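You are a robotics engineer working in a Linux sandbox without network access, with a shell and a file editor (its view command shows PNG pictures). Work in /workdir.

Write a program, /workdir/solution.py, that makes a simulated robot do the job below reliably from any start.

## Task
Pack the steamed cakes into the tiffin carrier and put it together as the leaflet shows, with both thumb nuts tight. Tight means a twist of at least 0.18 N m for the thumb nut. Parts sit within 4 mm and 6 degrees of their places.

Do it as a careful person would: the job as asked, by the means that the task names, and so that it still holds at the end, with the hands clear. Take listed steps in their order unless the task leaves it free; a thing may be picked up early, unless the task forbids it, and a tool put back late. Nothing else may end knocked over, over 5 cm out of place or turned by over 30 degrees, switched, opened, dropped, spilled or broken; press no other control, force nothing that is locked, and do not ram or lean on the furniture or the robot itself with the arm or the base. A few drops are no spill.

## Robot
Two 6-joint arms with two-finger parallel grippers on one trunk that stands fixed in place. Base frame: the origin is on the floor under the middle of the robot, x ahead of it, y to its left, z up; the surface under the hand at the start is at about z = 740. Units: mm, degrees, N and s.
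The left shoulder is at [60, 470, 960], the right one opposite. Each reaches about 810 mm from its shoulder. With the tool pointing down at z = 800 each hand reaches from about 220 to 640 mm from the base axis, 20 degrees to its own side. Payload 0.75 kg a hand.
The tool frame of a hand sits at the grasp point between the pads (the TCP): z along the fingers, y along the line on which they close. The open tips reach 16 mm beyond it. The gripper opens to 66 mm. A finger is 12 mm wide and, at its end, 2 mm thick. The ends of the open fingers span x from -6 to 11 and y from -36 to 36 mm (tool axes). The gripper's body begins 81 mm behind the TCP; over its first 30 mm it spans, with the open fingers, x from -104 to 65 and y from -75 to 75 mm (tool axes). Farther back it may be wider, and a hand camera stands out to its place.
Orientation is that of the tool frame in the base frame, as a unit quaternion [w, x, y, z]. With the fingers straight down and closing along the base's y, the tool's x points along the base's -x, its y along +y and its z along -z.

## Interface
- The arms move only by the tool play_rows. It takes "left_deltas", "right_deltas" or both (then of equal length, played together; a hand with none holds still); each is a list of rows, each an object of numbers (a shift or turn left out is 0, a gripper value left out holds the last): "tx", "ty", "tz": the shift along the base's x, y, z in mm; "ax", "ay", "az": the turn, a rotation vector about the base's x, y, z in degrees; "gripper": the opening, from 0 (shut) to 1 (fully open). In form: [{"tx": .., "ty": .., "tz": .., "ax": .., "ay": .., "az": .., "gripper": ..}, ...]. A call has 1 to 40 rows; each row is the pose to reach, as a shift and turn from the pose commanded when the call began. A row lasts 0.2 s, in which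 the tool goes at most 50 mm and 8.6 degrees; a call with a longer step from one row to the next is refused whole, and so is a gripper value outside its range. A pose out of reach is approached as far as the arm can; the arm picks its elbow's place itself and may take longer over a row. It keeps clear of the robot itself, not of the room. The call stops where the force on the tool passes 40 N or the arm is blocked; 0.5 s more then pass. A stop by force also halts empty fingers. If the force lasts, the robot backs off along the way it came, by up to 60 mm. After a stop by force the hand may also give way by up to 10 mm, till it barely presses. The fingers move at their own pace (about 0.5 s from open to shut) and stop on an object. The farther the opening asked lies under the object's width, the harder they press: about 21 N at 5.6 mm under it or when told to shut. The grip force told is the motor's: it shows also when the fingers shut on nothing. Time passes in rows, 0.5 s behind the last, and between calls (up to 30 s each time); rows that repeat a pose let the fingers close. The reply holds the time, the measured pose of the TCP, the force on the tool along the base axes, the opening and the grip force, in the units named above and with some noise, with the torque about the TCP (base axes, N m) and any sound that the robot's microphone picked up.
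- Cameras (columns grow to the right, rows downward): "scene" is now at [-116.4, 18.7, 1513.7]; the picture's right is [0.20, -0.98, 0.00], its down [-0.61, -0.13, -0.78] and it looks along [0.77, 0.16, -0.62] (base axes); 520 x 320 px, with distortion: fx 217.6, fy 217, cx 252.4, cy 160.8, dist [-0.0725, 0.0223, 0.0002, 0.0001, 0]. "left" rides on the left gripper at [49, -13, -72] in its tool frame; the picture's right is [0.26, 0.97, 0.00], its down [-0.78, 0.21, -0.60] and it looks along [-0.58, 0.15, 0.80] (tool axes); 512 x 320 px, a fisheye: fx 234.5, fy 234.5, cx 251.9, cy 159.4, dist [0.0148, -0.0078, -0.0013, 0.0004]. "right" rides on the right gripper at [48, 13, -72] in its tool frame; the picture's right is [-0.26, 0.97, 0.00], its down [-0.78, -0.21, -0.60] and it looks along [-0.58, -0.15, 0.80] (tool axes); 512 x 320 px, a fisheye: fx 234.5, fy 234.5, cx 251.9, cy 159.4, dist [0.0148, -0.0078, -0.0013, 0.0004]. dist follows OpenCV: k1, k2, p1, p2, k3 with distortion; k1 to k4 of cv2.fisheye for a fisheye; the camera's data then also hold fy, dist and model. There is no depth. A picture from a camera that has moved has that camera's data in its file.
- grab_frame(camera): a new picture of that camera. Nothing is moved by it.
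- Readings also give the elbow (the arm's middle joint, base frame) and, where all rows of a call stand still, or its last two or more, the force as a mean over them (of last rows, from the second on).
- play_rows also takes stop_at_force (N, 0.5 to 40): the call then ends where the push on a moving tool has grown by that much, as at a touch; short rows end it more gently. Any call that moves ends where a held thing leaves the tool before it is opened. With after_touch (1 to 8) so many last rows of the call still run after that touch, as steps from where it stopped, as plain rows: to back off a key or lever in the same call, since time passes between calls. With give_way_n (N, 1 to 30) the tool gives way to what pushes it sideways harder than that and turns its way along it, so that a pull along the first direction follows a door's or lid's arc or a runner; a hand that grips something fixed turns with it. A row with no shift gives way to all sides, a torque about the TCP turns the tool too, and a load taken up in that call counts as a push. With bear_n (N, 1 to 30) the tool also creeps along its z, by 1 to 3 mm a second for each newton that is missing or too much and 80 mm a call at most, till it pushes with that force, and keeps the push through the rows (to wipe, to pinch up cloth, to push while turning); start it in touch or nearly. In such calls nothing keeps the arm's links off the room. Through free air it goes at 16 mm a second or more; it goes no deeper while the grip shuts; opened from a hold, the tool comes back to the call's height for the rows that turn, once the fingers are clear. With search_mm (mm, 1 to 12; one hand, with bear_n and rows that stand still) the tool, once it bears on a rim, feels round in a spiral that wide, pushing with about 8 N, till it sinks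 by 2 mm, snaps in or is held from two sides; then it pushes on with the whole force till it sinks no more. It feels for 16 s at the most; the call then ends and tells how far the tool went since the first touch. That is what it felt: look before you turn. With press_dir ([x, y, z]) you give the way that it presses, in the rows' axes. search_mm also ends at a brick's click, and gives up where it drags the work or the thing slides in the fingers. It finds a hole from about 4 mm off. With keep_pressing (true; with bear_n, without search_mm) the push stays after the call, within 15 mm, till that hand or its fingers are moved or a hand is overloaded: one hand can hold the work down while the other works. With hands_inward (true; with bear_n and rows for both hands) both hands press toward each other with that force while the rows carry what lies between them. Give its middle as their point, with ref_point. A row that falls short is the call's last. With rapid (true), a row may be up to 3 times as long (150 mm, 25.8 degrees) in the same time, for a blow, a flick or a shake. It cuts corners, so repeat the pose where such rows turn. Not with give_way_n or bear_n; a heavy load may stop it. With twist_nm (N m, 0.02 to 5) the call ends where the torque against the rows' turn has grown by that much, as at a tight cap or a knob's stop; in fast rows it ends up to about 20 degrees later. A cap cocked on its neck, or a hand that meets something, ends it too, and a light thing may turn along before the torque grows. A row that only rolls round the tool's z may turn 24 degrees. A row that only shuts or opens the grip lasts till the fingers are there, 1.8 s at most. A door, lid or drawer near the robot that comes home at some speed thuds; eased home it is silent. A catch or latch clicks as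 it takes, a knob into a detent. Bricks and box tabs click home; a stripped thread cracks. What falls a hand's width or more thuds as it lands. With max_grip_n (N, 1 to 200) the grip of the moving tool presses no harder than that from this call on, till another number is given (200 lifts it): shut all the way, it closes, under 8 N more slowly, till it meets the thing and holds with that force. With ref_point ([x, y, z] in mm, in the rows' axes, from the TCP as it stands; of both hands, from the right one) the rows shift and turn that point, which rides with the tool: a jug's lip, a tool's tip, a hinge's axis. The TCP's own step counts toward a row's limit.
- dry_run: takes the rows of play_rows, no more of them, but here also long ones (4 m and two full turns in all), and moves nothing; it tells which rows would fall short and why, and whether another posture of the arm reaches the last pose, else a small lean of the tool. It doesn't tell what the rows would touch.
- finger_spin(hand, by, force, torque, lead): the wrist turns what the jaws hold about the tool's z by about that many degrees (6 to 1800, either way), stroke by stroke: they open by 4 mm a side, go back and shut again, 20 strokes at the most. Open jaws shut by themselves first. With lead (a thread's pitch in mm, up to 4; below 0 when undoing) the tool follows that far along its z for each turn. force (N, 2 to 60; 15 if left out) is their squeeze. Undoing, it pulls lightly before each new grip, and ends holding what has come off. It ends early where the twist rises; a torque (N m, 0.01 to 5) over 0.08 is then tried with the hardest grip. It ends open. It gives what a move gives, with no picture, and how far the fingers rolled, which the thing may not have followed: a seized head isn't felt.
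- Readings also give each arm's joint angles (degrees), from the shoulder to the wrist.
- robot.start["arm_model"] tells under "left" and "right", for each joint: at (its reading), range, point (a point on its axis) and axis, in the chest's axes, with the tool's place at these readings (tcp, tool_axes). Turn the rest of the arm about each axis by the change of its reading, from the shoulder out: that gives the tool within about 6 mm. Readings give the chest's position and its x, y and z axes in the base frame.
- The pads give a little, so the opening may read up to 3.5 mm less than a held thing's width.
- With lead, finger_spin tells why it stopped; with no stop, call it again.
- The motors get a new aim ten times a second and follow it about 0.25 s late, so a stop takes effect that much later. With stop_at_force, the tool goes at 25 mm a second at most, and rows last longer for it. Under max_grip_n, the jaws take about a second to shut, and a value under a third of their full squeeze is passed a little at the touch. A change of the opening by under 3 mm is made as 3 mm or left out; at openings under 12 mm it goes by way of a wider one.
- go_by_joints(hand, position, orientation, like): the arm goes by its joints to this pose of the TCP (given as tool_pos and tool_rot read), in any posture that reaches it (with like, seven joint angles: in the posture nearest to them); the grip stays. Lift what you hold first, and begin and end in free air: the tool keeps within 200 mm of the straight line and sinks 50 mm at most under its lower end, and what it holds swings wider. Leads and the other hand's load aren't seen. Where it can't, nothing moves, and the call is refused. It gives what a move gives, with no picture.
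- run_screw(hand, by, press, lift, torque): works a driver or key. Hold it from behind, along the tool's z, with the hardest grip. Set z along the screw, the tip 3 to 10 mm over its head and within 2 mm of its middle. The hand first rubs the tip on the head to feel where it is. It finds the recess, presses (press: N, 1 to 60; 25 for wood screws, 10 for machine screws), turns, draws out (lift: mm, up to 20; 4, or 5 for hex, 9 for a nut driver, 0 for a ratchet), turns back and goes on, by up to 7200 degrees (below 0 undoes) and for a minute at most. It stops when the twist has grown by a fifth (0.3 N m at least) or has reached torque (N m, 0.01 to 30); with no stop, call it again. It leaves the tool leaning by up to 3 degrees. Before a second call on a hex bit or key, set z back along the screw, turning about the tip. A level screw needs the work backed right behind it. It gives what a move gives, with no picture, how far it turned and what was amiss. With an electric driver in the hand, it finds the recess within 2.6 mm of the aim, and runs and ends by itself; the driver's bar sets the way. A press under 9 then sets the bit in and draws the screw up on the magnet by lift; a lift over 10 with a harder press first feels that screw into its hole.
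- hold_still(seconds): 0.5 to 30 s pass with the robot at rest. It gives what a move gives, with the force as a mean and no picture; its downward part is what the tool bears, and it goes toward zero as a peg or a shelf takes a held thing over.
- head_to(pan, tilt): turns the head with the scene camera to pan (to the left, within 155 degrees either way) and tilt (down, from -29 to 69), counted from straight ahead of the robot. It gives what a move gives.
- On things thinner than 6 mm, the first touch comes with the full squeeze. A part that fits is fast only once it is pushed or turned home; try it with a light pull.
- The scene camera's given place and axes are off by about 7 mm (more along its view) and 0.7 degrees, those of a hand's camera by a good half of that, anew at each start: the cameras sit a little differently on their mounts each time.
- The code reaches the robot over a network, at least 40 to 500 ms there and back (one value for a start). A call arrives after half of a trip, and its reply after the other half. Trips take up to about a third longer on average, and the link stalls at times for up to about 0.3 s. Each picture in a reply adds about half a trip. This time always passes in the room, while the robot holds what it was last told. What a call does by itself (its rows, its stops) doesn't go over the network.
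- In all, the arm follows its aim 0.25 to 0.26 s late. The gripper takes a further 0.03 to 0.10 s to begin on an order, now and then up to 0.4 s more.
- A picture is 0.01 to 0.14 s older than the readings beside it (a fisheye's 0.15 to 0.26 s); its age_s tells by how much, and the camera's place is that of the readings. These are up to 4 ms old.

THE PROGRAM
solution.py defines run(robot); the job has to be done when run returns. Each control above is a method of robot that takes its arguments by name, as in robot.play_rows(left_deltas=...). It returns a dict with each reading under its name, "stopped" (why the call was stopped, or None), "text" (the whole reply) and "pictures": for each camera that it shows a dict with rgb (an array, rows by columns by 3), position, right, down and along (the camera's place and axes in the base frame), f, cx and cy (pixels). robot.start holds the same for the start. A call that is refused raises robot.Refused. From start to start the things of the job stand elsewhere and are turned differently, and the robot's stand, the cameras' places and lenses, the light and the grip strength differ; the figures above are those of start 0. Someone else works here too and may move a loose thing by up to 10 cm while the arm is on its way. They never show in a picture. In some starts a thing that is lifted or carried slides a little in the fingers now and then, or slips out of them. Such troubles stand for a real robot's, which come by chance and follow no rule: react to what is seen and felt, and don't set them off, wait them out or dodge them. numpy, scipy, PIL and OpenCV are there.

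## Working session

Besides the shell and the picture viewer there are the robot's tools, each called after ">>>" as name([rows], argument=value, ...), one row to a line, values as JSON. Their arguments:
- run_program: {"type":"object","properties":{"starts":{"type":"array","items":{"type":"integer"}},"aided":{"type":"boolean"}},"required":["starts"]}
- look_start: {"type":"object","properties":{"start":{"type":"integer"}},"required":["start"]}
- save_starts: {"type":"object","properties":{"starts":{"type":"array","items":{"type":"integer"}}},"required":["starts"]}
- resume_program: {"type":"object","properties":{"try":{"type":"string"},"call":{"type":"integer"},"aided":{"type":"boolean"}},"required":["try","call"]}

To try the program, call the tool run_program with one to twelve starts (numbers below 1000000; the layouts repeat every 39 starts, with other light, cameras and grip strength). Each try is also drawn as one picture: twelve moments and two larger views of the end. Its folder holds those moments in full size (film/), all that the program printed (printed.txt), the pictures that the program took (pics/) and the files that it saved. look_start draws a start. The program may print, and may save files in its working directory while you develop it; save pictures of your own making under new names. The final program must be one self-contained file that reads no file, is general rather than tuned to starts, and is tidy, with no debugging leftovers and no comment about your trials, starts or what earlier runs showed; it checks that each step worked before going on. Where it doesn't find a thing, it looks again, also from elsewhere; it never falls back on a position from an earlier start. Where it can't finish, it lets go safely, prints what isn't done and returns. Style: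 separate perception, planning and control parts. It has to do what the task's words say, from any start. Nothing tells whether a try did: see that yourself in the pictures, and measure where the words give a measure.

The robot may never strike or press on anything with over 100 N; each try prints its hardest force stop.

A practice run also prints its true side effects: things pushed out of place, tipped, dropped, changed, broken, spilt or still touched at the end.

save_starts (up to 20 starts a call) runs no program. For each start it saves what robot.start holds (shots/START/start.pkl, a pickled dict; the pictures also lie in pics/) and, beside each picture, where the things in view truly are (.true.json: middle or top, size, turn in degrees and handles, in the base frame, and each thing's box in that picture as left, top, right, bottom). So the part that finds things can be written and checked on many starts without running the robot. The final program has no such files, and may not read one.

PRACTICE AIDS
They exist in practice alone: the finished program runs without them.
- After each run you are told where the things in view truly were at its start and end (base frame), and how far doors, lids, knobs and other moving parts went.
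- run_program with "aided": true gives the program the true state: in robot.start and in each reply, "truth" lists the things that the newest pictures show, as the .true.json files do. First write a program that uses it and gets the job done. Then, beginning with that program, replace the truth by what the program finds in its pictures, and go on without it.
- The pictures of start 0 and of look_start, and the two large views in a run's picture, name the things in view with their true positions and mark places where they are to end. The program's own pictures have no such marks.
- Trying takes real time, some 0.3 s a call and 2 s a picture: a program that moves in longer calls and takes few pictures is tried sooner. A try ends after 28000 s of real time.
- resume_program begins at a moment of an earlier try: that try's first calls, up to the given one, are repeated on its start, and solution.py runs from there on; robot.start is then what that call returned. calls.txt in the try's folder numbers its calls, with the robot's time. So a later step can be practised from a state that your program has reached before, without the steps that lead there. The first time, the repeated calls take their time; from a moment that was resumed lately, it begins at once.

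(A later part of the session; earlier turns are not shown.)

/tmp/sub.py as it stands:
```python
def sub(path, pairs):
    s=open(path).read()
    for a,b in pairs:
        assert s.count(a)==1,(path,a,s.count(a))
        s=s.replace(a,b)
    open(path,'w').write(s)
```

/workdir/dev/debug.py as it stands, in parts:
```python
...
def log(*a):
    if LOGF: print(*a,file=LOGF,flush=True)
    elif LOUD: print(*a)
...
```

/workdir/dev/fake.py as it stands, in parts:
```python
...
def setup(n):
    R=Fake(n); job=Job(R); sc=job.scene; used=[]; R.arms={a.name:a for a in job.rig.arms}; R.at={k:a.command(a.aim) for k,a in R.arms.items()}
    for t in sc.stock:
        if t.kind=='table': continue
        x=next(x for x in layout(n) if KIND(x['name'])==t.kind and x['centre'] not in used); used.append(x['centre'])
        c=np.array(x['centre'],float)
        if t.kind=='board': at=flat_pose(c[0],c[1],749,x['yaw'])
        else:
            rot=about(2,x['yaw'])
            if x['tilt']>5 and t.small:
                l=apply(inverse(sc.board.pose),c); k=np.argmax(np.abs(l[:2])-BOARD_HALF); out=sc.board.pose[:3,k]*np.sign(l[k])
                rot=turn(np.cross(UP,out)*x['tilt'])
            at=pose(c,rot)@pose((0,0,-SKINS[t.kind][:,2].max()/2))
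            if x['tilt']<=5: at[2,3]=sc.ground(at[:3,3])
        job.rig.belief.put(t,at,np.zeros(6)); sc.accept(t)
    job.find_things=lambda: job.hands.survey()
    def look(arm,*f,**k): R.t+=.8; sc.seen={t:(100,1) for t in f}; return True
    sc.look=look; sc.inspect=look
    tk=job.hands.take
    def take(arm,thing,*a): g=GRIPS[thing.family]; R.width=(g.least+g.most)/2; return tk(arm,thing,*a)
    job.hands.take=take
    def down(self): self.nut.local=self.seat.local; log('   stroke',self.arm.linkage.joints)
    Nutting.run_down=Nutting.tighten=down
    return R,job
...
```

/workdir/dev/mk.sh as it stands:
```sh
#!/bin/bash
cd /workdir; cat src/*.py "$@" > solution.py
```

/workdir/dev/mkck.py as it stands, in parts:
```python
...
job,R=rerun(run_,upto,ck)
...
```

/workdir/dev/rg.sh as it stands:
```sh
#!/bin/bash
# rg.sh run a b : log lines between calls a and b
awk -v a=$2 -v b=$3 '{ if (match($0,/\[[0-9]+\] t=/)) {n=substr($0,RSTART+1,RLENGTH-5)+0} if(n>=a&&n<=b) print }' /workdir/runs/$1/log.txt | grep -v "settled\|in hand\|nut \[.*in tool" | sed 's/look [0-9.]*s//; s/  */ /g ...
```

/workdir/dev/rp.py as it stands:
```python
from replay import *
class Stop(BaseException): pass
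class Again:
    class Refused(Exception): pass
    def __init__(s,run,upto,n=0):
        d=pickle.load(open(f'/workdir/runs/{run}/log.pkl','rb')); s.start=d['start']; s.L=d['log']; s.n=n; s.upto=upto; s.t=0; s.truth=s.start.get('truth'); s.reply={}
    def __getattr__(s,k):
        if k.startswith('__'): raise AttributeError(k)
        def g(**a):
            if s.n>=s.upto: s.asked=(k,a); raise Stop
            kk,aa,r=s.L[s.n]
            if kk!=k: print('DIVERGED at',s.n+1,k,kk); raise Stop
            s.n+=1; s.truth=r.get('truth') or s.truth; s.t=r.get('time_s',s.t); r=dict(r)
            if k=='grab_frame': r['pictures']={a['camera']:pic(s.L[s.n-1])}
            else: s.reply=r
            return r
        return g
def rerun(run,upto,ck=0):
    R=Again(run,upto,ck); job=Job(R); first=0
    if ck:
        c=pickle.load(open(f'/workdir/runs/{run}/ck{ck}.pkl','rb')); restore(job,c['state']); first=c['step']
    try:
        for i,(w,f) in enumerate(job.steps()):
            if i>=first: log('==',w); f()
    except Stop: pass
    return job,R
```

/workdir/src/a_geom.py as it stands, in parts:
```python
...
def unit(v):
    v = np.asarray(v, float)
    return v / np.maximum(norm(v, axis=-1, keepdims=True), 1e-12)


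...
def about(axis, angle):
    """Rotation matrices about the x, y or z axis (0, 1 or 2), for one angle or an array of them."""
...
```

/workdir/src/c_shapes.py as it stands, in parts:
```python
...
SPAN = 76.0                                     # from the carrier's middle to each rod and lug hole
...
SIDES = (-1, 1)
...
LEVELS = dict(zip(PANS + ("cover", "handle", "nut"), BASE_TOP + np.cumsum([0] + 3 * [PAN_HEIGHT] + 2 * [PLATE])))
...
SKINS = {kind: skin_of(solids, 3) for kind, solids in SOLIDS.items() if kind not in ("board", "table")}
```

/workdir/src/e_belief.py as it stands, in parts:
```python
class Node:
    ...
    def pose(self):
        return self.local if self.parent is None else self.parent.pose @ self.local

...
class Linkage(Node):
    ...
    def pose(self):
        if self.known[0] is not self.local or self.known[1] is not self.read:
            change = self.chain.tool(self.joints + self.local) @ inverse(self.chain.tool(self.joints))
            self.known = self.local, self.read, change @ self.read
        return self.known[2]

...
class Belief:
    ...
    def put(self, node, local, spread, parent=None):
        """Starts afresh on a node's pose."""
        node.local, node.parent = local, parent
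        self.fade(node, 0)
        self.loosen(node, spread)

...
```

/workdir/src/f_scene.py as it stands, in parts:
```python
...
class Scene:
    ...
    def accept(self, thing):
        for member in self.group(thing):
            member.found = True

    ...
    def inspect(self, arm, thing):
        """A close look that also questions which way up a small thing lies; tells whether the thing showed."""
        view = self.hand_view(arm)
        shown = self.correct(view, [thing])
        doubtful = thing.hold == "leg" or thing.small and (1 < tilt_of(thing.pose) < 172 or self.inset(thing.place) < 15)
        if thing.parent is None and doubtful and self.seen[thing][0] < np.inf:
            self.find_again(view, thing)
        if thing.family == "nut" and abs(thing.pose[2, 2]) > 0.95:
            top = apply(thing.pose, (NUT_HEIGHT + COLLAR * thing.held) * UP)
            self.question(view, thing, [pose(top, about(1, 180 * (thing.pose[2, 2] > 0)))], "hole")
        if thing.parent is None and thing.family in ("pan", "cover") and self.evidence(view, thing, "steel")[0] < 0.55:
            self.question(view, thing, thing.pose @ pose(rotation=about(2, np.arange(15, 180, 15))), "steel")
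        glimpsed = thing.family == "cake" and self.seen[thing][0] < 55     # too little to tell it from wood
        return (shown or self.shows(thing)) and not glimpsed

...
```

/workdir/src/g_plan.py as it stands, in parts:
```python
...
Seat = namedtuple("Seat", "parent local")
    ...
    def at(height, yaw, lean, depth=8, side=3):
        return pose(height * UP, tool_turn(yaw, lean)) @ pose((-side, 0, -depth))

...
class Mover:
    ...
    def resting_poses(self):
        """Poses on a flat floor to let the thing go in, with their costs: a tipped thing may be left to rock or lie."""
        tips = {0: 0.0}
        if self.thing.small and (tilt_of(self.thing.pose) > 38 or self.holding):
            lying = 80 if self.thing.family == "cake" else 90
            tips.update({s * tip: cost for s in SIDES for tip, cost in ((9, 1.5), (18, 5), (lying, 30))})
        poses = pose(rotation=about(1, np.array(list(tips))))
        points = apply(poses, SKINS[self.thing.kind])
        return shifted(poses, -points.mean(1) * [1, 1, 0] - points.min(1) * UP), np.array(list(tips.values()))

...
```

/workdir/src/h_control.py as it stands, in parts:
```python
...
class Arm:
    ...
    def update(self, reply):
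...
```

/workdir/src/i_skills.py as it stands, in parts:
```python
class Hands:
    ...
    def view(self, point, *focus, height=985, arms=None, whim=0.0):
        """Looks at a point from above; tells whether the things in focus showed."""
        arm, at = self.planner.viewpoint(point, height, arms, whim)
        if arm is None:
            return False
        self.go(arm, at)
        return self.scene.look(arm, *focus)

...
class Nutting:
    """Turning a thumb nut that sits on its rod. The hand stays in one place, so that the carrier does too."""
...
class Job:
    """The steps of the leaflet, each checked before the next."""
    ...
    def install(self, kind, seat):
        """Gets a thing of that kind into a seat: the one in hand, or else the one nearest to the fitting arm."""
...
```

```bash
cd /workdir/dev; python3 - <<'E'
import sys; sys.path.insert(0,'/tmp')
from sub import sub
sub('rp.py',[('''            if kk!=k: print('DIVERGED at',s.n+1,k,kk); raise Stop
''','''            if kk!=k and os.environ.get('LAX'):
                if kk=='grab_frame': return {**s.reply,'stopped':None}
                while s.L[s.n][0]!=k:
                    s.reply=s.L[s.n][2]; s.n+=1
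                    for arm in s.job.rig.arms: arm.update(s.reply)
                kk,aa,r=s.L[s.n]
            if kk!=k: print('DIVERGED at',s.n+1,k,kk); raise Stop
'''),('job=Job(R); first=0','job=R.job=Job(R); first=0')])
E
LAX=1 OMP_NUM_THREADS=1 python3 t38.py 031_start270 364 410 | cut -c1-200
```

```text
Trying again: the left arm was stopped: stopped in row 5 (left hand): the held thing left the tool; the commanded pose is now the measured one.
Trying again: the fingers missed the nut.366L est0/true0 oblique 20 own 0.67,1.00 rival 0.20,0.84
370H est0/true0 oblique 29 own 1.00,1.00 rival 0.20,0.73
377L est0/true180 oblique 44 own 0.00,0.58 rival 0.67,0.84
379L est180/true180 oblique 45 own 0.60,0.97 rival 0.13,0.69
381L est180/true180 oblique 27 own 0.73,0.88 rival 0.13,0.88
383L est180/true180 oblique 11 own 0.60,0.95 rival 0.73,0.92
385L est0/true180 oblique 10 own 0.73,0.95 rival 0.73,0.92
389H est5/true180 oblique 23 own 0.40,0.64 rival 0.75,0.92
391H est6/true179 oblique 23 own 0.40,0.63 rival 0.88,0.96
396H est5/true180 oblique 23 own 0.00,0.03 rival 0.00,0.03
398H est4/true180 oblique 23 own 0.00,0.03 rival 0.00,0.02
402H est3/true180 oblique 27 own 0.07,0.78 rival 1.00,1.00
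404H est2/true179 oblique 27 own 0.07,0.67 rival 0.80,0.93
406H est3/true179 oblique 27 own 0.00,0.66 rival 1.00,1.00
409H est2/true179 oblique 27 own 0.00,0.68 rival 1.00,1.00
```

```bash
cd /workdir; python3 - <<'E'
import sys; sys.path.insert(0,'/tmp')
from sub import sub
sub('src/f_scene.py',[('''        if thing.family == "nut" and abs(thing.pose[2, 2]) > 0.95:
''','''        oblique = abs(unit(thing.place - view.pose[:3, 3]) @ thing.pose[:3, 2]) < 0.97
        if thing.family == "nut" and abs(thing.pose[2, 2]) > 0.95 and oblique:
''')])
sub('src/g_plan.py',[('''            tips.update({s * tip: cost for s in SIDES for tip, cost in ((9, 1.5), (18, 5), (lying, 30))})
''','''            tips.update({s * tip: cost for s in SIDES for tip, cost in ((9, 1.5), (18, 5), (lying, 30))})
            tips[180] = 70
''')])
sub('dev/fake.py',[('''        job.rig.belief.put(t,at,np.zeros(6)); sc.accept(t)
''','''        if t.family==os.environ.get('FLIP') and x['tilt']<=5: at=at@pose((0,0,SKINS[t.kind][:,2].max()),about(1,180))
        job.rig.belief.put(t,at,np.zeros(6)); sc.accept(t)
''')])
E
cd dev; (FLIP=nut OMP_NUM_THREADS=1 timeout 550 python3 fake.py 36 2 7 2>&1 | tail -4 | cut -c1-300) & (FLIP=cake OMP_NUM_THREADS=1 timeout 550 python3 fake.py 3 2>&1 | tail -4 | cut -c1-400;  OMP_NUM_THREADS=1 timeout 250 python3 fake.py 30 2>&1 | tail -4 | cut -c1-400); wait
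```

```text
3 ok robot 1090s cpu 111s haul(15,195,0) reach528 gc/l:43 gc/l:9 gc/r:50 gc/l:9 yp/r:11 bc/l:42 bc/l:8 bc/r:48 bc/l:8 pc/l:42 pc/l:6 pc/r:48 pc/l:7
30 ok robot 894s cpu 79s haul(0,75,0) reach525 gc/l:8 gc/r:11 yp/r:8 bc/r:8 pc/r:8 nut/l:36 nut/l:11 nut/l:7
36 ok robot 979s cpu 93s han/l:6 haul(-30,150,30) reach524 gc/r:9 yp/r:8 bc/l:4 bc/r:8 pc/r:7 nut/l:40 nut/l:14 nut/r:40 nut/r:18
2 ok robot 945s cpu 77s haul(30,225,0) reach526 gc/r:9 yp/r:7 bc/l:5 bc/r:7 pc/l:4 pc/r:7 nut/l:40 nut/l:11 nut/l:39 nut/l:14
7 ok robot 948s cpu 72s haul(0,75,0) reach525 gc/r:11 yp/r:8 bc/l:4 bc/r:8 pc/r:8 nut/l:40 nut/l:9 nut/l:40 nut/l:12
```

```bash
cd /workdir/dev; cat rs.sh mkck.py; sed -n 368,378p ../runs/031_start270/calls.txt | cut -c1-200
```

```text
#!/bin/bash
# rs.sh run_dir call [experiment.py] : builds a solution that resumes from a checkpoint
cd /workdir; python3 -c "
import base64,zlib
print('RESUME='+repr(base64.b64encode(zlib.compress(open('runs/$1/ck$2.pkl','rb').read()))))" > /tmp/resume.py
dev/mk.sh dev/debug.py /tmp/resume.py dev/full.py $3
from rp import *
import re
src=open('/workdir/dev/full.py').read(); exec(src[src.index('def snapshot'):src.index('def restore')])
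run_,upto,ck=sys.argv[1],int(sys.argv[2]),int(sys.argv[3])
job,R=rerun(run_,upto,ck)
c=pickle.load(open(f'/workdir/runs/{run_}/ck{ck}.pkl','rb'))
c['n']=upto; c['state']=snapshot(job)
pickle.dump(c,open(f'/workdir/runs/{run_}/ck{upto}.pkl','wb')); print(R.asked[0],[t.kind for t in job.scene.missing])
368 844.6 s play_rows
369 846.5 s play_rows
370 846.6 s grab_frame
371 849.5 s play_rows
372 850.5 s play_rows
373 851.7 s play_rows
374 854.2 s play_rows
375 854.3 s grab_frame
376 869.5 s play_rows
377 869.6 s grab_frame
378 883.9 s play_rows
```

```bash
cd /workdir/dev; OMP_NUM_THREADS=1 python3 mkck.py 031_start270 375 370; cat > x9.py <<'E'
def experiment(job,R):
    Nutting.run_down=lambda self: log('ON ROD',[x for x in R.truth if 'nut' in x['name']])
    job.install('nut',Seat(job.scene.frame,pose((-SPAN,0,LEVELS['nut']))))
E
./rs.sh 031_start270 375 dev/x9.py
```

```text
Trying again: the left arm was stopped: stopped in row 5 (left hand): the held thing left the tool; the commanded pose is now the measured one.
play_rows []
```

>>> resume_program(try="031_start270", call=375, aided=true)

```text
start 270: the program ran to its end; ended at 1005 s after 58 calls; force stops 0; side effects: none; picture: runs/032_start270/film.png
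truly, at the start (base frame, mm): tiffin frame middle [514.0, 60.0, 842.0], turned 12.0 degrees; green tiffin pan middle [511.0, 303.0, 774.0], turned -88.0 degrees; green steamed cake middle [315.0, 459.0, 768.0], turned -125.0 degrees; green steamed cake middle [464.0, -264.0, 768.0], turned -165.0 degrees; yellow tiffin pan middle [523.0, -133.0, 774.0], turned -88.0 degrees; brown steamed cake middle [427.0, 485.0, 768.0], turned -62.0 degrees; brown steamed cake middle [538.0, -287.0, 768.0], turned 54.0 degrees; pink tiffin pan middle [353.0, 299.0, 774.0], turned -88.0 degrees; pink steamed cake middle [528.0, 435.0, 768.0], turned 160.0 degrees; pink steamed cake middle [362.0, -284.0, 768.0], turned -88.0 degrees; tiffin cover middle [365.0, -137.0, 760.0], turned -88.0 degrees; carrying handle middle [379.0, 81.0, 778.0], turned -88.0 degrees; thumb nut middle [300.0, 182.0, 756.0], turned 16.0 degrees; thumb nut middle [323.0, 42.0, 756.0], turned -88.0 degrees; black work board middle [437.0, 83.0, 744.0], turned -88.0 degrees; prayer mat middle [470.0, -495.0, 742.0], its own corners [[292.0, -377.0, 741.0], [292.0, -616.0, 741.0], [649.0, -619.0, 741.0], [649.0, -371.0, 741.0]], 100% lying open
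truly, at the end (base frame, mm): tiffin frame middle [467.0, 186.0, 842.0], turned 41.0 degrees; green tiffin pan middle [468.0, 187.0, 790.0], turned -138.0 degrees; yellow tiffin pan middle [468.0, 186.0, 840.0], turned -139.0 degrees; pink tiffin pan middle [467.0, 185.0, 890.0], turned -139.0 degrees; tiffin cover middle [466.0, 186.0, 926.0], turned -139.0 degrees; carrying handle middle [467.0, 184.0, 948.0], turned -139.0 degrees; thumb nut middle [524.0, 237.0, 936.0], turned 154.0 degrees; thumb nut middle [323.0, 42.0, 756.0], turned -88.0 degrees; prayer mat middle [470.0, -495.0, 742.0], its own corners [[292.0, -377.0, 741.0], [292.0, -616.0, 741.0], [649.0, -619.0, 741.0], [649.0, -371.0, 741.0]], 100% lying open
The carrier is packed and put together, and both thumb nuts are tight.
robot 1005s real 332s cpu 41s calls 433 nut/l:37 nut/l:10
```

```bash
cd /workdir; dev/rg.sh 032_start270 0 480 200
```

```text
 PLAN nut [335.2 178.2 749. ] yaw 0.0 tilt 0.0 left pick -> park [381.5 327.5 749. ] yaw -150.0 tilt 0.0 cost 18.2 lean 27>27 (11.4s)
 [377] t=870 nut 72 0.83 true[-3 -4 0] tilt 0/180; BAD [('frame', 145, 0.41)]
 TAKE nut False gap 46.0
 PLAN nut [334.8 179.6 764. ] yaw 180.0 tilt 180.0 left pick -> park [331.5 317.5 761.8] yaw 90.0 tilt 90.0 cost 100.1 lean 45>45 (6.2s)
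 [379] t=884 nut 63 0.84 true[ 3 -3 0] tilt 180/180; 
 TAKE nut True gap 23.0
 [385] t=895 nut 60 0.95 true[ 3 -4 -3] tilt 174/172; 
 PLAN nut [341.7 187.5 787.3] yaw 62.0 tilt 173.7 left held -> park [384.4 394.9 761.8] yaw -120.0 tilt 90.0 cost 36.6 lean 42>43 (3.3s)
 [387] t=907 nut 60 0.77 true[ 0 -8 0] tilt 91/88; 
 [392] t=914 nut 68 0.88 true[ 0 -7 0] tilt 90/90; 
 PLAN nut [385.3 395.2 760.5] yaw -30.6 tilt 90.0 left pick -> park [369.9 428.4 749.9] yaw -120.0 tilt 9.0 cost 17.3 lean 45>36 (6.0s)
 [394] t=926 nut 64 0.80 true[ 1 -4 0] tilt 90/90; 
 TAKE nut True gap 23.1
 [399] t=934 nut 41 0.76 true[ 2 -4 -1] tilt 89/90; 
 PLAN nut [387.4 397.6 790.3] yaw -76.8 tilt 89.2 left held -> park [391.1 368.8 749.9] yaw -120.0 tilt 9.0 cost 10.0 lean 112>38 (4.1s)
 [401] t=944 nut 52 1.00 true[ 1 -5 1] tilt 10/10; 
 [406] t=950 nut 89 0.84 true[ 1 -7 0]; 
 PLAN nut [392.1 367.4 749. ] yaw -119.7 tilt 0.0 left pick -> seat [523.2 232.2 923. ] yaw 51.0 tilt 0.0 cost 6.0 lean 0>0 (0.2s)
 [408] t=955 nut 81 0.99 true[ 0 -5 0]; 
 TAKE nut True gap 23.1
 [412] t=961 nut 54 1.00 true[ 0 -5 0]; 
 PLAN nut [392. 368.4 778.5] yaw -165.0 tilt 0.4 left held -> seat [524.1 232.3 923. ] yaw -139.4 tilt 0.0 cost 3.9 lean 1>0 (0.0s)
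 -- fit [412]
 [414] t=965 frame 703 0.75 true[-1 -4 0]; nut 55 0.96 true[ 0 -6 0]; 
 [416] t=967 frame 723 0.76 true[-1 -4 0]; nut 55 0.95 true[ 0 -6 0] tilt 0/1; 
 [421] t=980 frame 747 0.77 true[-1 -4 0]; nut 55 0.93 true[ 1 -5 0] tilt 0/1; 
 THREADED
 -- __enter__ [423]
 [426] t=992 frame 183 0.85 true[-1 -4 0]; nut 94 0.67 true[ 0 -5 1]; 
 [428] t=995 frame 174 0.85 true[-1 -4 0]; nut 103 0.68 true[ 0 -5 2]; 
ON ROD [{'name': 'thumb nut', 'centre': [524.0, 237.0, 936.0], 'size': [26.0, 26.0, 15.0], 'yaw': 154.0, 'tilt': 0, 'foot_top_z': [929.0, 944.0]}, {'name': 'thumb nut', 'centre': [323.0, 42.0, 756.0],
PRINT The carrier is packed and put together, and both thumb nuts are tight.
PRINT robot 1005s real 332s cpu 41s calls 433 nut/l:37 nut/l:10
```

```bash
cd /workdir; cat src/a_geom.py src/b_solids.py src/d_view.py
```

```text
"""Packs six steamed cakes into a tiffin carrier and assembles it as its leaflet shows.

Units are mm, degrees, N and s; a pose is a 4 x 4 matrix in the robot's base frame.
The parts, in order: geometry, shapes, perception, planning, control, the job.
"""
import contextlib
import functools
import itertools
from collections import namedtuple

import cv2
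import numpy as np
from scipy.spatial import ConvexHull, cKDTree
from scipy.spatial.transform import Rotation

# ======================================================================================
# Geometry
# ======================================================================================

UP = np.array([0.0, 0.0, 1.0])
norm = np.linalg.norm


def unit(v):
    v = np.asarray(v, float)
    return v / np.maximum(norm(v, axis=-1, keepdims=True), 1e-12)


def turn(vector):
    """Rotation matrix of a rotation vector."""
    return Rotation.from_rotvec(np.radians(vector)).as_matrix()


def turn_of(matrix):
    """Rotation vector of a rotation matrix or pose."""
    return np.degrees(Rotation.from_matrix(matrix[:3, :3]).as_rotvec())


def about(axis, angle):
    """Rotation matrices about the x, y or z axis (0, 1 or 2), for one angle or an array of them."""
    c, s = np.cos(np.radians(angle)), np.sin(np.radians(angle))
    i, j = (axis + 1) % 3, (axis + 2) % 3
    result = np.zeros(np.shape(angle) + (3, 3))
    result[..., axis, axis] = 1
    result[..., i, i], result[..., i, j], result[..., j, i], result[..., j, j] = c, -s, s, c
    return result


def pose(position=(0, 0, 0), rotation=np.eye(3)):
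    """A pose, or an array of poses from arrays of positions or rotations."""
    result = np.zeros(np.broadcast_shapes(np.shape(position)[:-1], rotation.shape[:-2]) + (4, 4))
    result[..., :3, :3], result[..., :3, 3], result[..., 3, 3] = rotation[..., :3, :3], position, 1
    return result


def flat_pose(x, y, z, yaw=0.0):
    return pose((x, y, z), about(2, yaw))


def inverse(p):
    return pose(-p[:3, :3].T @ p[:3, 3], p[:3, :3].T)


def apply(p, points):
    """Moves points by a pose, or a list of points by each of an array of poses."""
    return np.asarray(points) @ np.swapaxes(p[..., :3, :3], -1, -2) + (p[:3, 3] if p.ndim == 2 else p[..., None, :3, 3])


def shifted(p, shift):
    return pose(p[..., :3, 3] + shift, p)


def raised(p, height):
    return shifted(p, np.multiply.outer(height, UP))


def moved(p, step):
    """The pose shifted by step[:3] and turned about its own origin by step[3:]."""
    return pose(p[:3, 3] + step[:3], turn(step[3:]) @ p[:3, :3])


def step_between(a, b):
    """The step that moves pose a to pose b."""
    return np.r_[b[:3, 3] - a[:3, 3], turn_of(b[:3, :3] @ a[:3, :3].T)]


def yaw_of(p):
    return np.degrees(np.arctan2(p[..., 1, 0], p[..., 0, 0]))


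def tilt_of(p):
    return np.degrees(np.arccos(np.clip(p[..., 2, 2], -1, 1)))


def wrap(angle, period=360.0):
    return (angle + period / 2) % period - period / 2


def heading(angle):
    return about(2, angle)[..., 0]


def bearing(vector):
    return np.degrees(np.arctan2(vector[1], vector[0]))


def swing(a, b):
    """The smallest rotation that takes direction a to direction b."""
    axis = np.cross(a, b)
    return turn(unit(axis) * np.degrees(np.arctan2(norm(axis), np.dot(a, b))))


def carry_matrix(lever):
    """Maps a small step of a body at one point to its step at a point that far off."""
    result = np.eye(6)
    result[:3, 3:] = np.radians(np.cross(lever, np.eye(3)))
    return result


def root_of(covariance):
    """Columns whose outer products sum to the covariance."""
    values, vectors = np.linalg.eigh(covariance)
    return (vectors * np.sqrt(np.abs(values)))[:, values > 1e-8]


class Chain:
    """Kinematics of one arm. Its joints: waist, shoulder, elbow, forearm roll, wrist and tool roll."""

    UPPER_ARM, FOREARM, HAND = np.array([59.55, 0.0, 300.0]), 300.0, 199.8
    LOW = np.array([-120, -60, 31, -120, 14, -168])
    HIGH = np.array([120, 66, 153, 120, 122, 168])

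    def __init__(self, shoulder):
        self.shoulder = np.asarray(shoulder, float)
        self.sign = -np.sign(self.shoulder[1]) * np.array([1, 0, 0, 1, 0, 1]) + [0, 1, 1, 0, 1, 0]

    def links(self, joints):
        """The rotation after each joint, and the places of the elbow, the wrist and the TCP."""
        angles = np.moveaxis(self.sign * joints, -1, 0)
        turns = list(itertools.accumulate(map(about, (2, 1, 1, 2, 1, 2), angles), np.matmul))
        elbow = self.shoulder + turns[1] @ self.UPPER_ARM
        wrist = elbow + self.FOREARM * turns[2][..., 2]
        return turns, elbow, wrist, wrist + self.HAND * turns[5][..., 2]

    def tool(self, joints):
        turns, _, _, tcp = self.links(joints)
        return pose(tcp, turns[5])

    def jacobian(self, joints):
        turns, elbow, wrist, tcp = self.links(joints)
        axes = self.sign[:, None] * [t[:, k] for t, k in zip(turns, (2, 1, 1, 2, 1, 2))]
        levers = tcp - [self.shoulder, self.shoulder, elbow, wrist, wrist, wrist]
        return np.hstack([np.radians(np.cross(axes, levers)), axes]).T

    def joints(self, tool):
        """Joint angles for one pose or an array of poses; the arm is straight for one out of reach."""
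        x, y, z = np.moveaxis(tool[..., :3, 3] - self.HAND * tool[..., :3, 2] - self.shoulder, -1, 0)
        upper, kink = norm(self.UPPER_ARM), np.arctan2(self.UPPER_ARM[0], self.UPPER_ARM[2])
        bend = np.arccos(np.clip((x * x + y * y + z * z - upper ** 2 - self.FOREARM ** 2)
                                 / (2 * upper * self.FOREARM), -1, 1))
        lift = np.arctan2(np.hypot(x, y), z) - np.arctan2(self.FOREARM * np.sin(bend),
                                                          upper + self.FOREARM * np.cos(bend))
        waist, shoulder, elbow = np.degrees([np.arctan2(y, x), lift - kink, bend + kink])
        rest = about(1, -shoulder - elbow) @ about(2, -waist) @ tool[..., :3, :3]
        wrist = np.degrees([np.arctan2(rest[..., 1, 2], rest[..., 0, 2]), np.arccos(np.clip(rest[..., 2, 2], -1, 1)),
                            np.arctan2(rest[..., 2, 1], -rest[..., 2, 0])])
        return np.stack([waist, shoulder, elbow, *wrist], -1) * self.sign

    def slack(self, joints):
        """How far each joint is from the nearer end of its working range."""
        return np.minimum(joints - self.LOW, self.HIGH - joints)


# ======================================================================================
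# Shapes: the solids that the things and the fingers are made of
# ======================================================================================

SAMPLE_MM = 1.5


def line_samples(a, b):
    count = max(3, int(norm(b - a) / SAMPLE_MM + 0.37))
    along = (np.arange(count)[:, None] + 0.5) / count
    return a + along * (b - a), np.tile((b - a) / count, (count, 1))


class Block:
    """A convex solid given by its corners; its top may be of another material than its sides."""

    def __init__(self, corners, material, top=None):
        self.corners = np.array(corners, float)
        self.hull = ConvexHull(self.corners)
        self.planes = np.unique(self.hull.equations.round(6), axis=0)
        self.materials = np.where(self.planes[:, 2] > 0.9, MATERIAL[top or material], MATERIAL[material])
        self.centre = self.corners.mean(0)
        self.reach = norm(self.corners - self.centre, axis=1).max()
        on = np.abs(self.corners @ self.planes[:, :3].T + self.planes[:, 3]) < 1e-2
        pairs = itertools.combinations(range(len(self.corners)), 2)
        lines = [line_samples(*self.corners[[i, j]]) for i, j in pairs if (on[i] & on[j]).sum() >= 2]
        self.samples = tuple(np.vstack(part) for part in zip(*lines))

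    def edges(self, eye):
        """Points on the edges that may show from the eye, and the steps between them."""
        return self.samples

    def cast(self, eye, rays):
        """Distance to the first hit of each ray (inf for none) and the material there."""
        height = self.planes[:, :3] @ eye + self.planes[:, 3]
        slope = rays @ self.planes[:, :3].T
        cross = -height / np.where(slope == 0, 1e-12, slope)
        entries = np.where(slope < 0, cross, -np.inf)
        enter, leave = entries.max(1), np.where(slope >= 0, cross, np.inf).min(1)
        return np.where((enter < leave) & (enter > 0), enter, np.inf), self.materials[entries.argmax(1)]

    def skin(self, spacing):
        """Points all over the surface."""
        parts = []
        for a, b, c in self.corners[self.hull.simplices]:
            count = int(max(norm(b - a), norm(c - a), norm(c - b)) / spacing) + 1
            shares = np.array([(i, j) for i in range(count + 1) for j in range(count + 1 - i)]) / count
            parts.append(a + shares @ [b - a, c - a])
        return np.vstack(parts)


def box(xs, ys, zs, material, top=None):
    return Block(list(itertools.product(xs, ys, zs)), material, top)


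class Round:
    """A solid of revolution about an upright axis at (x, 0).

    Each profile entry is (radius, z, material of the surface up to the next entry).
    """

    def __init__(self, profile, x=0.0):
        self.axis = np.array([x, 0.0, 0.0])
        self.r, self.z = np.array([entry[:2] for entry in profile], float).T
        self.materials = np.array([MATERIAL[entry[2]] for entry in profile[:-1]])
        self.centre = self.axis + UP * (self.z.min() + self.z.max()) / 2
        self.reach = np.hypot(self.r.max(), np.ptp(self.z) / 2)
        circles = [self.circle(r, z) for r, z in zip(self.r, self.z) if r > 0]
        self.samples = tuple(np.vstack(part) for part in zip(*circles))

    def circle(self, radius, z):
        count = max(16, int(2 * np.pi * radius / SAMPLE_MM + 0.37))
        angle = np.arange(count) * 2 * np.pi / count
        out = np.c_[np.cos(angle), np.sin(angle), np.zeros(count)]
        return self.axis + radius * out + z * UP, np.cross(UP, out) * 2 * np.pi * radius / count

    def edges(self, eye):
        """The circles of the profile and the outlines of the slanted surfaces."""
        eye = eye - self.axis
        parts = [self.samples]
        for r0, r1, z0, z1 in zip(self.r, self.r[1:], self.z, self.z[1:]):
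            if z1 - z0 < 1:
                continue
            cosine = (r0 + (r1 - r0) / (z1 - z0) * (eye[2] - z0)) / max(norm(eye[:2]), 1e-6)
            for side in (-1, 1) if abs(cosine) < 1 else ():
                out = heading(bearing(eye) + side * np.degrees(np.arccos(cosine)))
                parts.append(line_samples(self.axis + r0 * out + z0 * UP, self.axis + r1 * out + z1 * UP))
        return tuple(np.vstack(part) for part in zip(*parts))

    def cast(self, eye, rays):
        eye = eye - self.axis
        r0, z0, dr, dz = self.r[:-1], self.z[:-1], np.diff(self.r), np.diff(self.z)
        across, rise = rays[:, :2] @ eye[:2], rays[:, 2:]
        spread, offset = (rays[:, :2] ** 2).sum(1)[:, None], eye[:2] @ eye[:2]
        with np.errstate(all="ignore"):
            slope = dr / dz
            radius = r0 + slope * (eye[2] - z0)
            a, b = spread - (slope * rise) ** 2, across[:, None] - radius * slope * rise
            root = np.sqrt(b * b - a * (offset - radius ** 2))
            hits = np.stack([(-b - root) / a, (-b + root) / a])
            along = (eye[2] + hits * rise - z0) / dz
            level = (z0 - eye[2]) / rise
            level_along = (np.sqrt(offset + 2 * level * across[:, None] + level ** 2 * spread) - r0) / dr
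            hits, along = np.where(dz == 0, level, hits), np.where(dz == 0, level_along, along)
            hits = np.where((along >= 0) & (along <= 1) & (hits > 0), hits, np.inf).min(0)
        return hits.min(1), self.materials[hits.argmin(1)]

    def skin(self, spacing):
        parts = []
        for a, b in zip(zip(self.r, self.z), zip(self.r[1:], self.z[1:])):
            levels = np.linspace(a, b, int(np.hypot(b[0] - a[0], b[1] - a[1]) / spacing) + 2)
            parts += [self.circle(radius, z)[0] for radius, z in levels]
        return np.vstack(parts)


def skin_of(solids, spacing):
    """Points on the surface of some solids, about that far apart."""
    points = np.vstack([solid.skin(spacing) for solid in solids])
    return points[np.unique(np.rint(points / spacing), axis=0, return_index=True)[1]]

# ======================================================================================
# Perception: pictures, and fitting the shapes to them
# ======================================================================================

MEAN_COLOUR = np.array([entry[:3] for entry in COLOURS.values()], float)
COLOUR_SPREAD = [entry[3] for entry in COLOURS.values()]
MISFIT = 9.0
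BOARD_OUTWARDS = {MATERIAL[name] for name in ("board", "board side", "table")}      # numbered in this order


def camera_pose(picture):
    """Where the robot reads its camera to be; z runs along the view."""
    axes = np.column_stack([picture[name] for name in ("right", "down", "along")])
    return pose(picture["position"], Rotation.from_matrix(axes).as_matrix())


class View:
    """One picture with its lens, and the estimated pose of the camera that took it."""

    def __init__(self, picture, camera):
        self.raw = np.asarray(picture["rgb"], np.float32)
        self.image = self.raw
        self.focal = np.array([picture["f"], picture.get("fy", picture["f"])])
        self.middle = np.array([picture["cx"], picture["cy"]])
        self.fisheye = picture.get("model") == "fisheye"
        dist = np.r_[picture.get("dist", []), np.zeros(5)]
        self.dist = dist[:4] if self.fisheye else dist[[0, 1, 4]]
        self.camera = camera
        self.grid = np.dstack(np.meshgrid(*map(np.arange, self.raw.shape[1::-1])))
        self.free = np.ones(self.raw.shape[:2], bool)
        self.misfits = {}

    @property
    def pose(self):
        return self.camera.pose

    def warmth(self):
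        """How much redder than blue each pixel is; this tells the wooden table from the board in any light."""
        smooth = cv2.GaussianBlur(self.raw, (0, 0), 1)
        return (smooth[..., 0] - smooth[..., 2]) / (smooth.sum(2) + 30)

    def bent(self, x):
        return x * (1 + sum(k * x ** (2 * i + 2) for i, k in enumerate(self.dist)))

    def project_local(self, points):
        side = np.maximum(np.hypot(points[..., 0], points[..., 1]), 1e-9)
        angle = np.minimum(np.arctan2(side, points[..., 2]), 1.45 if self.fisheye else 1.15)
        radius = self.bent(angle if self.fisheye else np.tan(angle))
        return points[..., :2] * (radius / side)[..., None] * self.focal + self.middle

    def project(self, points):
        return self.project_local(apply(inverse(self.pose), points))

    def rays(self, pixels):
        """Directions in the base frame."""
        flat = (np.asarray(pixels, float) - self.middle) / self.focal
        radius = np.maximum(norm(flat, axis=-1), 1e-9)
        x = radius.copy()
        for _ in range(8):
            x += radius - self.bent(x)
        angle = x if self.fisheye else np.arctan(x)
        local = np.concatenate([flat * (np.sin(angle) / radius)[..., None], np.cos(angle)[..., None]], -1)
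        return local @ self.pose[:3, :3].T

    def on_plane(self, pixels, z):
        rays = self.rays(pixels)
        return self.pose[:3, 3] + rays * ((z - self.pose[2, 3]) / np.minimum(rays[..., 2:], -1e-3))

    def inside(self, pixels, margin=2):
        size = np.array(self.raw.shape[1::-1])
        ok = ((pixels >= margin) & (pixels <= size - 1 - margin)).all(-1)
        return ok & (norm(pixels - self.middle, axis=-1) < 250 - margin) if self.fisheye else ok

    def shows(self, pixels, margin=2):
        """Whether the pixels lie in the picture and clear of the robot."""
        ok = self.inside(pixels, margin)
        index = np.where(ok[..., None], np.rint(pixels), 0).astype(int)
        return ok & self.free[index[..., 1], index[..., 0]]

    def sample(self, pixels, image=None):
        image = self.image if image is None else image
        flat = pixels.reshape(-1, 2).astype(np.float32)
        padded = np.vstack([flat, np.zeros((256 - len(flat) % 256, 2), np.float32)]).reshape(-1, 256, 2)
        values = cv2.remap(image, padded, None, cv2.INTER_LINEAR, borderMode=cv2.BORDER_REPLICATE)
        return values.reshape((-1,) + image.shape[2:])[:len(flat)].reshape(pixels.shape[:-1] + image.shape[2:])

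    def misfit(self, material):
        """How badly the colour of each pixel suits a material, from 0 to MISFIT."""
        if material not in self.misfits:
            colour, spread = MEAN_COLOUR[material], COLOUR_SPREAD[material]
            along = np.maximum(self.image @ np.float32(unit(colour)), 1)
            off = np.maximum((self.image ** 2).sum(2) - along ** 2, 0)
            value = off / (((0.04 + 0.08 * spread) * along) ** 2 + 16) + (np.log(along / norm(colour)) / (spread + 0.15)) ** 2
            self.misfits[material] = np.minimum(value, 3 if material == MATERIAL["unknown"] else MISFIT)
        return self.misfits[material]

    def misfit_at(self, pixels, materials):
        """The same for an array of pixels, with one material for each entry along its last axis."""
        result = np.zeros(pixels.shape[:-1])
        for material in np.unique(materials):
            result[..., materials == material] = self.sample(pixels[..., materials == material, :], self.misfit(material))
        return result

    def hide(self, outlines, margin):
        """Marks the pixels behind some convex bodies, each given by points on it."""
        covered = np.zeros(self.free.shape, np.uint8)
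        for points in outlines:
            local = apply(inverse(self.pose), points)
            if (local[:, 2] > 0).sum() > 2:
                pixels = np.rint(self.project_local(local[local[:, 2] > 0])).astype(np.int32)
                cv2.fillConvexPoly(covered, cv2.convexHull(pixels), 1)
        self.free &= cv2.dilate(covered, np.ones((2 * margin + 1,) * 2, np.uint8)) == 0


def cast(things, eye, rays):
    """Per ray: the distance to the first thing, that thing's index and the material."""
    depth = np.full(len(rays), np.inf)
    owner = np.full(len(rays), -1)
    material = np.full(len(rays), MATERIAL["unknown"])
    for index, thing in enumerate(things):
        at = thing.pose
        local_eye, local_rays = apply(inverse(at), eye), rays @ at[:3, :3]
        for solid in thing.solids:
            to_centre = solid.centre - local_eye
            grazing = to_centre @ to_centre - solid.reach ** 2
            near = np.flatnonzero(local_rays @ to_centre > (np.sqrt(grazing) if grazing > 0 else -np.inf))
            if len(near):
                distance, hit = solid.cast(local_eye, local_rays[near])
                first = distance < depth[near]
                near = near[first]
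                depth[near], owner[near], material[near] = distance[first], index, hit[first]
    return depth, owner, material


def visible_edges(view, things, chosen, spacing=3.0):
    """Edge points of the chosen things that should show, with the materials on both sides."""
    eye = view.pose[:3, 3]
    parts = []
    for thing in chosen:
        index, at = things.index(thing), thing.pose
        edges = [solid.edges(apply(inverse(at), eye)) for solid in thing.solids]
        piece = np.repeat(np.arange(len(edges)), [len(points) for points, _ in edges])
        local, steps = (np.vstack(part) for part in zip(*edges))
        pixels = view.project(apply(at, local))
        tangent = view.project(apply(at, local + steps)) - pixels
        travelled = np.cumsum(np.minimum(norm(tangent, axis=1), spacing)) // spacing
        keep = np.flatnonzero((np.diff(travelled, prepend=-1) > 0) & view.shows(pixels, 4))
        parts.append((np.full(len(keep), index), 20 * index + piece[keep], local[keep], pixels[keep],
                      unit(tangent[keep] @ [[0, 1], [-1, 0]]), norm(apply(at, local[keep]) - eye, axis=1)))
    owner, piece, local, pixels, normal, distance = (np.concatenate(part) for part in zip(*parts))
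    probes = pixels + np.array([-0.9, 0.9, -3.2, 3.2])[:, None, None] * normal
    depth, hit, material = (a.reshape(4, -1) for a in cast(things, eye, view.rays(probes.reshape(-1, 2))))
    depth, mine, slack = depth[:2] - distance, hit[:2] == owner, 3 + 0.035 * distance
    keep = (mine & (np.abs(depth) < 3 * slack)).any(0) & (material[0] != material[1])
    keep &= (depth.max(0) > -0.4 * slack) & (mine | (depth > -0.3 * slack)).all(0) & (depth.min(0) > -3 * slack)
    shades = np.einsum("knc,nc->kn", MEAN_COLOUR[material], CONTRAST[material[0], material[1]])
    keep &= np.maximum(shades[0] - shades[2], shades[3] - shades[1]) <= 0.7 * (shades[1] - shades[0])
    return dict(owner=owner[keep], piece=piece[keep], local=local[keep], pixels=pixels[keep], normal=normal[keep],
                material=material[:2].T[keep])


def match_edges(view, edges, reach):
    """Finds each edge along its normal; gives the offsets and how clear the finds are."""
    offsets = np.arange(-reach - 2, reach + 2.1, 0.5)
    normal = edges["normal"]
    tangent = normal @ [[0, 1], [-1, 0]]
    line = edges["pixels"][:, None] + offsets[:, None] * normal[:, None]
    profile = sum(view.sample(line + k * tangent[:, None]) for k in (-1, 0, 1)) / 3
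    step = (profile[:, 6:] + profile[:, 5:-1] + profile[:, 4:-2] - profile[:, 2:-4] - profile[:, 1:-5] - profile[:, :-6]) / 3
    offsets, line = offsets[3:-3], line[:, 3:-3]
    first, second = edges["material"].T
    expected = CONTRAST[first, second]
    signed = np.einsum("nlc,nc->nl", step, expected)
    strength = np.where(expected.any(1)[:, None], signed, norm(step, axis=2)) * view.shows(line, 3)
    inner = strength[:, 1:-1]
    peak = (inner >= strength[:, :-2]) & (inner > strength[:, 2:]) & (inner > 5)
    score = np.where(peak, np.sqrt(np.abs(inner)) * np.exp(-0.5 * (offsets[1:-1] / (0.7 * reach)) ** 2), 0)
    rows, best = np.arange(len(score)), score.argmax(1) + 1
    before, at, after = (strength[rows, best + k] for k in (-1, 0, 1))
    fine = 0.25 * (before - after) / np.minimum(before - 2 * at + after, -1e-6)
    return offsets[best] + np.clip(fine, -0.5, 0.5), np.where(score.max(1) > 0, np.clip(at / 30, 0, 1), 0)


def contrast_table():
    """For each pair of materials, the colour direction that tells them apart best."""
    scatter = [np.outer(colour, colour) * spread ** 2 + np.eye(3) * 14 ** 2 for *colour, spread in COLOURS.values()]
    table = np.zeros((len(scatter), len(scatter), 3))
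    for i, j in itertools.permutations(range(len(scatter)), 2):
        if MATERIAL["unknown"] not in (i, j) or MATERIAL["robot"] in (i, j):
            both = scatter[i] + scatter[j]
            table[i, j] = unit(np.linalg.solve(0.25 * both + np.eye(3) * 15 ** 2, MEAN_COLOUR[j] - MEAN_COLOUR[i]))
    return table


CONTRAST = contrast_table()


def edge_maps(view, edges, reach):
    """For each edge point, a map of how much the picture around it looks like that edge."""
    smooth = cv2.GaussianBlur(view.image, (0, 0), 0.8)
    slopes = np.dstack([cv2.Sobel(smooth, cv2.CV_32F, 1, 0), cv2.Sobel(smooth, cv2.CV_32F, 0, 1)]) / 8
    slopes /= norm(slopes, axis=2, keepdims=True) + 4
    seen = view.shows(view.grid)
    padded = np.pad(slopes * seen[..., None], ((reach, reach), (reach, reach), (0, 0)))
    hidden = np.pad(~seen, reach, constant_values=True)
    warmth, maps = np.pad(view.warmth, reach + 5, mode="edge"), []
    for (u, v), normal, pair in zip(np.rint(edges["pixels"]).astype(int), edges["normal"], edges["material"]):
        window = np.s_[v:v + 2 * reach + 1, u:u + 2 * reach + 1]
        across = padded[window][..., :3] * np.float32(normal[0]) + padded[window][..., 3:] * np.float32(normal[1])
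        expected = CONTRAST[tuple(pair)].astype(np.float32)
        likeness = np.maximum(across @ expected, 0) ** 2 if expected.any() else 0.6 * (across ** 2).sum(2)
        if set(pair) <= BOARD_OUTWARDS:
            du, dv = np.rint(5 * normal * np.sign(pair[1] - pair[0])).astype(int)
            inside, outside = (warmth[5 + s * dv:, 5 + s * du:][window] for s in SIDES)
            likeness = likeness * np.clip((outside - inside) / 0.06, 0, 1)
        maps.append(np.where(hidden[window], 0.12, likeness))
    return np.array(maps, np.float32)
```

```bash
cd /workdir; dev/mk.sh; wc solution.py; awk 'length>120{print FILENAME":"FNR": "length}' src/*.py | wc -l; awk 'length>120{print FILENAME":"FNR": "$0}' src/*.py; python3 -m pyflakes solution.py 2>&1 | head; python3 - <<'E'
import ast,re,collections
s=open('/workdir/solution.py').read(); t=ast.parse(s)
names=collections.Counter(re.findall(r'[A-Za-z_]\w*',s))
for n in ast.walk(t):
    if isinstance(n,(ast.FunctionDef,ast.ClassDef)) and names[n.name]<2: print('unused def',n.name)
    if isinstance(n,ast.Name) and isinstance(n.ctx,ast.Store) and names[n.id]<2: print('unused name',n.id)
    if isinstance(n,ast.Attribute) and isinstance(n.ctx,ast.Store) and names[n.attr]<2: print('unused attr',n.attr)
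    if isinstance(n,ast.FunctionDef):
        used={m.id for m in ast.walk(n) if isinstance(m,ast.Name) and isinstance(m.ctx,ast.Load)}
        for a in n.args.args:
            if a.arg not in used and a.arg!='self': print('unused arg',n.name,a.arg)
        for m in ast.walk(n):
            if isinstance(m,ast.Name) and isinstance(m.ctx,ast.Store) and m.id not in used and m.id!='_': print('unused local',n.name,m.id)
E
```

```text
  2385  14292 119959 solution.py
38
src/d_view.py:94:             value = off / (((0.04 + 0.08 * spread) * along) ** 2 + 16) + (np.log(along / norm(colour)) / (spread + 0.15)) ** 2
src/d_view.py:102:             result[..., materials == material] = self.sample(pixels[..., materials == material, :], self.misfit(material))
src/d_view.py:170:     step = (profile[:, 6:] + profile[:, 5:-1] + profile[:, 4:-2] - profile[:, 2:-4] - profile[:, 1:-5] - profile[:, :-6]) / 3
src/f_scene.py:22:         self.depth, material = (cv2.resize(np.float32(a).reshape(pixels.shape[:2]), size, interpolation=cv2.INTER_NEAREST)
src/f_scene.py:32:         mask = np.uint8((misfit < 5) & (misfit < self.unexplained - 2) & (self.depth < 600) & self.view.shows(self.view.grid))
src/f_scene.py:33:         count, labels, _, middles = cv2.connectedComponentsWithStats(cv2.morphologyEx(mask, cv2.MORPH_OPEN, np.ones((3, 3))))
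src/f_scene.py:54:                       self.view.on_plane(pixel, other.place[2] + self.FLOORS[other.family][0] + mark)[:2] - other.place[:2])]
src/f_scene.py:122:         good = count >= 14 and share > least_share and shown.mean() > (0.3 if hanging else 0.5) and area * own.sum() > 25
src/f_scene.py:133:             yield [at for score, at in slid[:4 if thing.kind in TIPPED_SOLIDS else 2] if score > 0.75 * abs(slid[0][0])], False
src/f_scene.py:139:             score, fit = max((self.trial(thing, at, hanging) for at in poses), key=lambda entry: entry[0], default=(0, None))
src/f_scene.py:253:             if thing.parent is None and self.in_sight(thing) and not self.shows(thing) and (thing in focus or self.belied(thing)):
src/f_scene.py:265:         doubtful = thing.hold == "leg" or thing.small and (1 < tilt_of(thing.pose) < 172 or self.inset(thing.place) < 15)
src/f_scene.py:278:         """Fits the thing from its pose or another; gives the share of a material's edges that are found, and the fit."""
src/f_scene.py:329:         easily_mistaken = thing.parent is not None and (thing.family == "cake" or thing.small and thing.parent is self.frame)
src/g_plan.py:41:                   ((angle - 38) / 20) ** 2 + ((lean + 33) / 11) ** 2 + 16 * (s < 0) if angle < 80 and -50 < lean < 0 else np.inf)
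src/g_plan.py:54:         table = [(at(23, 0, lean), ((lean + 8) / 30) ** 2 if abs(lean) < 45 else np.inf) for lean in range(-132, 133, 11)]
src/g_plan.py:139:     cost = 3 * (np.maximum(1 - slack / 20, 0) ** 2).sum(-1) + (joints[..., 3] / 70) ** 2 + (lean / 40) ** 4 + np.maximum(lean - 46, 0) / 2
src/g_plan.py:155:         costs = costs + column_strain(arm, seat.parent.pose @ seat.local @ spins @ grasps[:, None], hover_height(thing, seat)).min(1)
src/g_plan.py:157:     return (approach_strain(arm, spots[:, None, None] @ (spins[:, None] @ grasps[usable])) + costs[usable]).min((1, 2), initial=np.inf)
src/g_plan.py:181:     speeds = np.minimum(np.minimum(np.arange(count), np.arange(count)[::-1]) + 0.6, 1.3) if count > 4 else np.ones(count)
src/g_plan.py:202:         return np.unwrap(chain.joints(shifted(end, shares * rise * UP + 0.4 * shares ** 3 * swerve)), period=360, axis=0)
src/g_plan.py:217:     swerves = np.array([(0, 0, 0), (-70, 0, 0), (-140, 0, 0), (-70, 0, 70), (-210, 0, 0), (-100, 100, 0), (-100, -100, 0)])
src/g_plan.py:263:         takes = self.spins[:, None] @ self.grasps[:, None, None] @ pose(rotation=about(0, np.outer(outward, slants)))[:, None]
src/g_plan.py:271:             return crowding(self.space.room(self.arm, np.array([at, at @ pose((0, 0, -22)), at @ BACK_OFF, raised(at, LIFT)]),
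src/g_plan.py:275:         return np.array([cost for cost, _ in found]), np.array([row[index or 0] for row, (_, index) in zip(takes, found)])
src/g_plan.py:405:         steps = np.array(list(itertools.product(np.arange(-195, 61, 15), np.arange(-60, 391, 15), (0, -15, 15, -30, 30))))
src/g_plan.py:410:         bounds += (np.minimum(self.scene.inset(corners).min(1), 0) / 8) ** 2 + (np.minimum(sites[:, 1, 3] - 250, 0) / 40) ** 2
src/g_plan.py:445:         sights = turns[..., :3, 2] * np.cos(np.radians([8, 22]))[:, None] - turns[..., :3, 0] * np.sin(np.radians([8, 22]))[:, None]
src/g_plan.py:450:             bounds = strain(arm, poses) + 2 * travel(arm, poses) + distance / 60 + self.rng.uniform(0, whim, distance.shape)
src/g_plan.py:462:         facing, averted = pose(place + NUT_GRASP_HEIGHT * UP, tool_turn(bearing(seat.parent.place - place) + np.array([0, 180])))
src/h_control.py:21:     SOFTNESS = np.array([0.0, 0.174, 0.16, 0.96, 0.96, 0.0])    # how far each joint sags for the lever of the arm's weight
src/i_skills.py:48:             points = [last if last[2] < BOARD_Z + ROD_TOP else below, below, *sorted(points, key=lambda point: norm(point - last))]
src/i_skills.py:78:             thing.local = pose(thing.local[:3, 3], thing.local @ inverse(thing.pose) @ target @ inverse(self.unspun(grasp)))
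src/i_skills.py:171:             arm.follow(np.concatenate([glide(arm.pose, aim(hover - 5), 0.5), glide(aim(hover - 5), aim(entry + 7), 0.4)]))
src/i_skills.py:177:             self.belief.put(thing, local, thing.spread(2, 1.5, 4) if thing.small else thing.spread(1.2, 2.5, 2, 0.7), seat.parent)
src/i_skills.py:207:                 height, bias = goal + behind + 7, np.clip(0.5 * (bias + wanted[:3, 3] - thing.place), -2.5, 2.5) * [1, 1, 0]
src/i_skills.py:393:             yield f"put the {pan} on the frame", functools.partial(self.install, pan, Seat(frame, pose(LEVELS[pan] * UP)))
src/i_skills.py:471:                         key=lambda thing: (thing.parent is None, norm(thing.place - apply(seat.parent.pose, seat.local[:3, 3])) > 40,
python3.13: No module named pyflakes
unused arg edges eye
unused def __enter__
unused def __exit__
```

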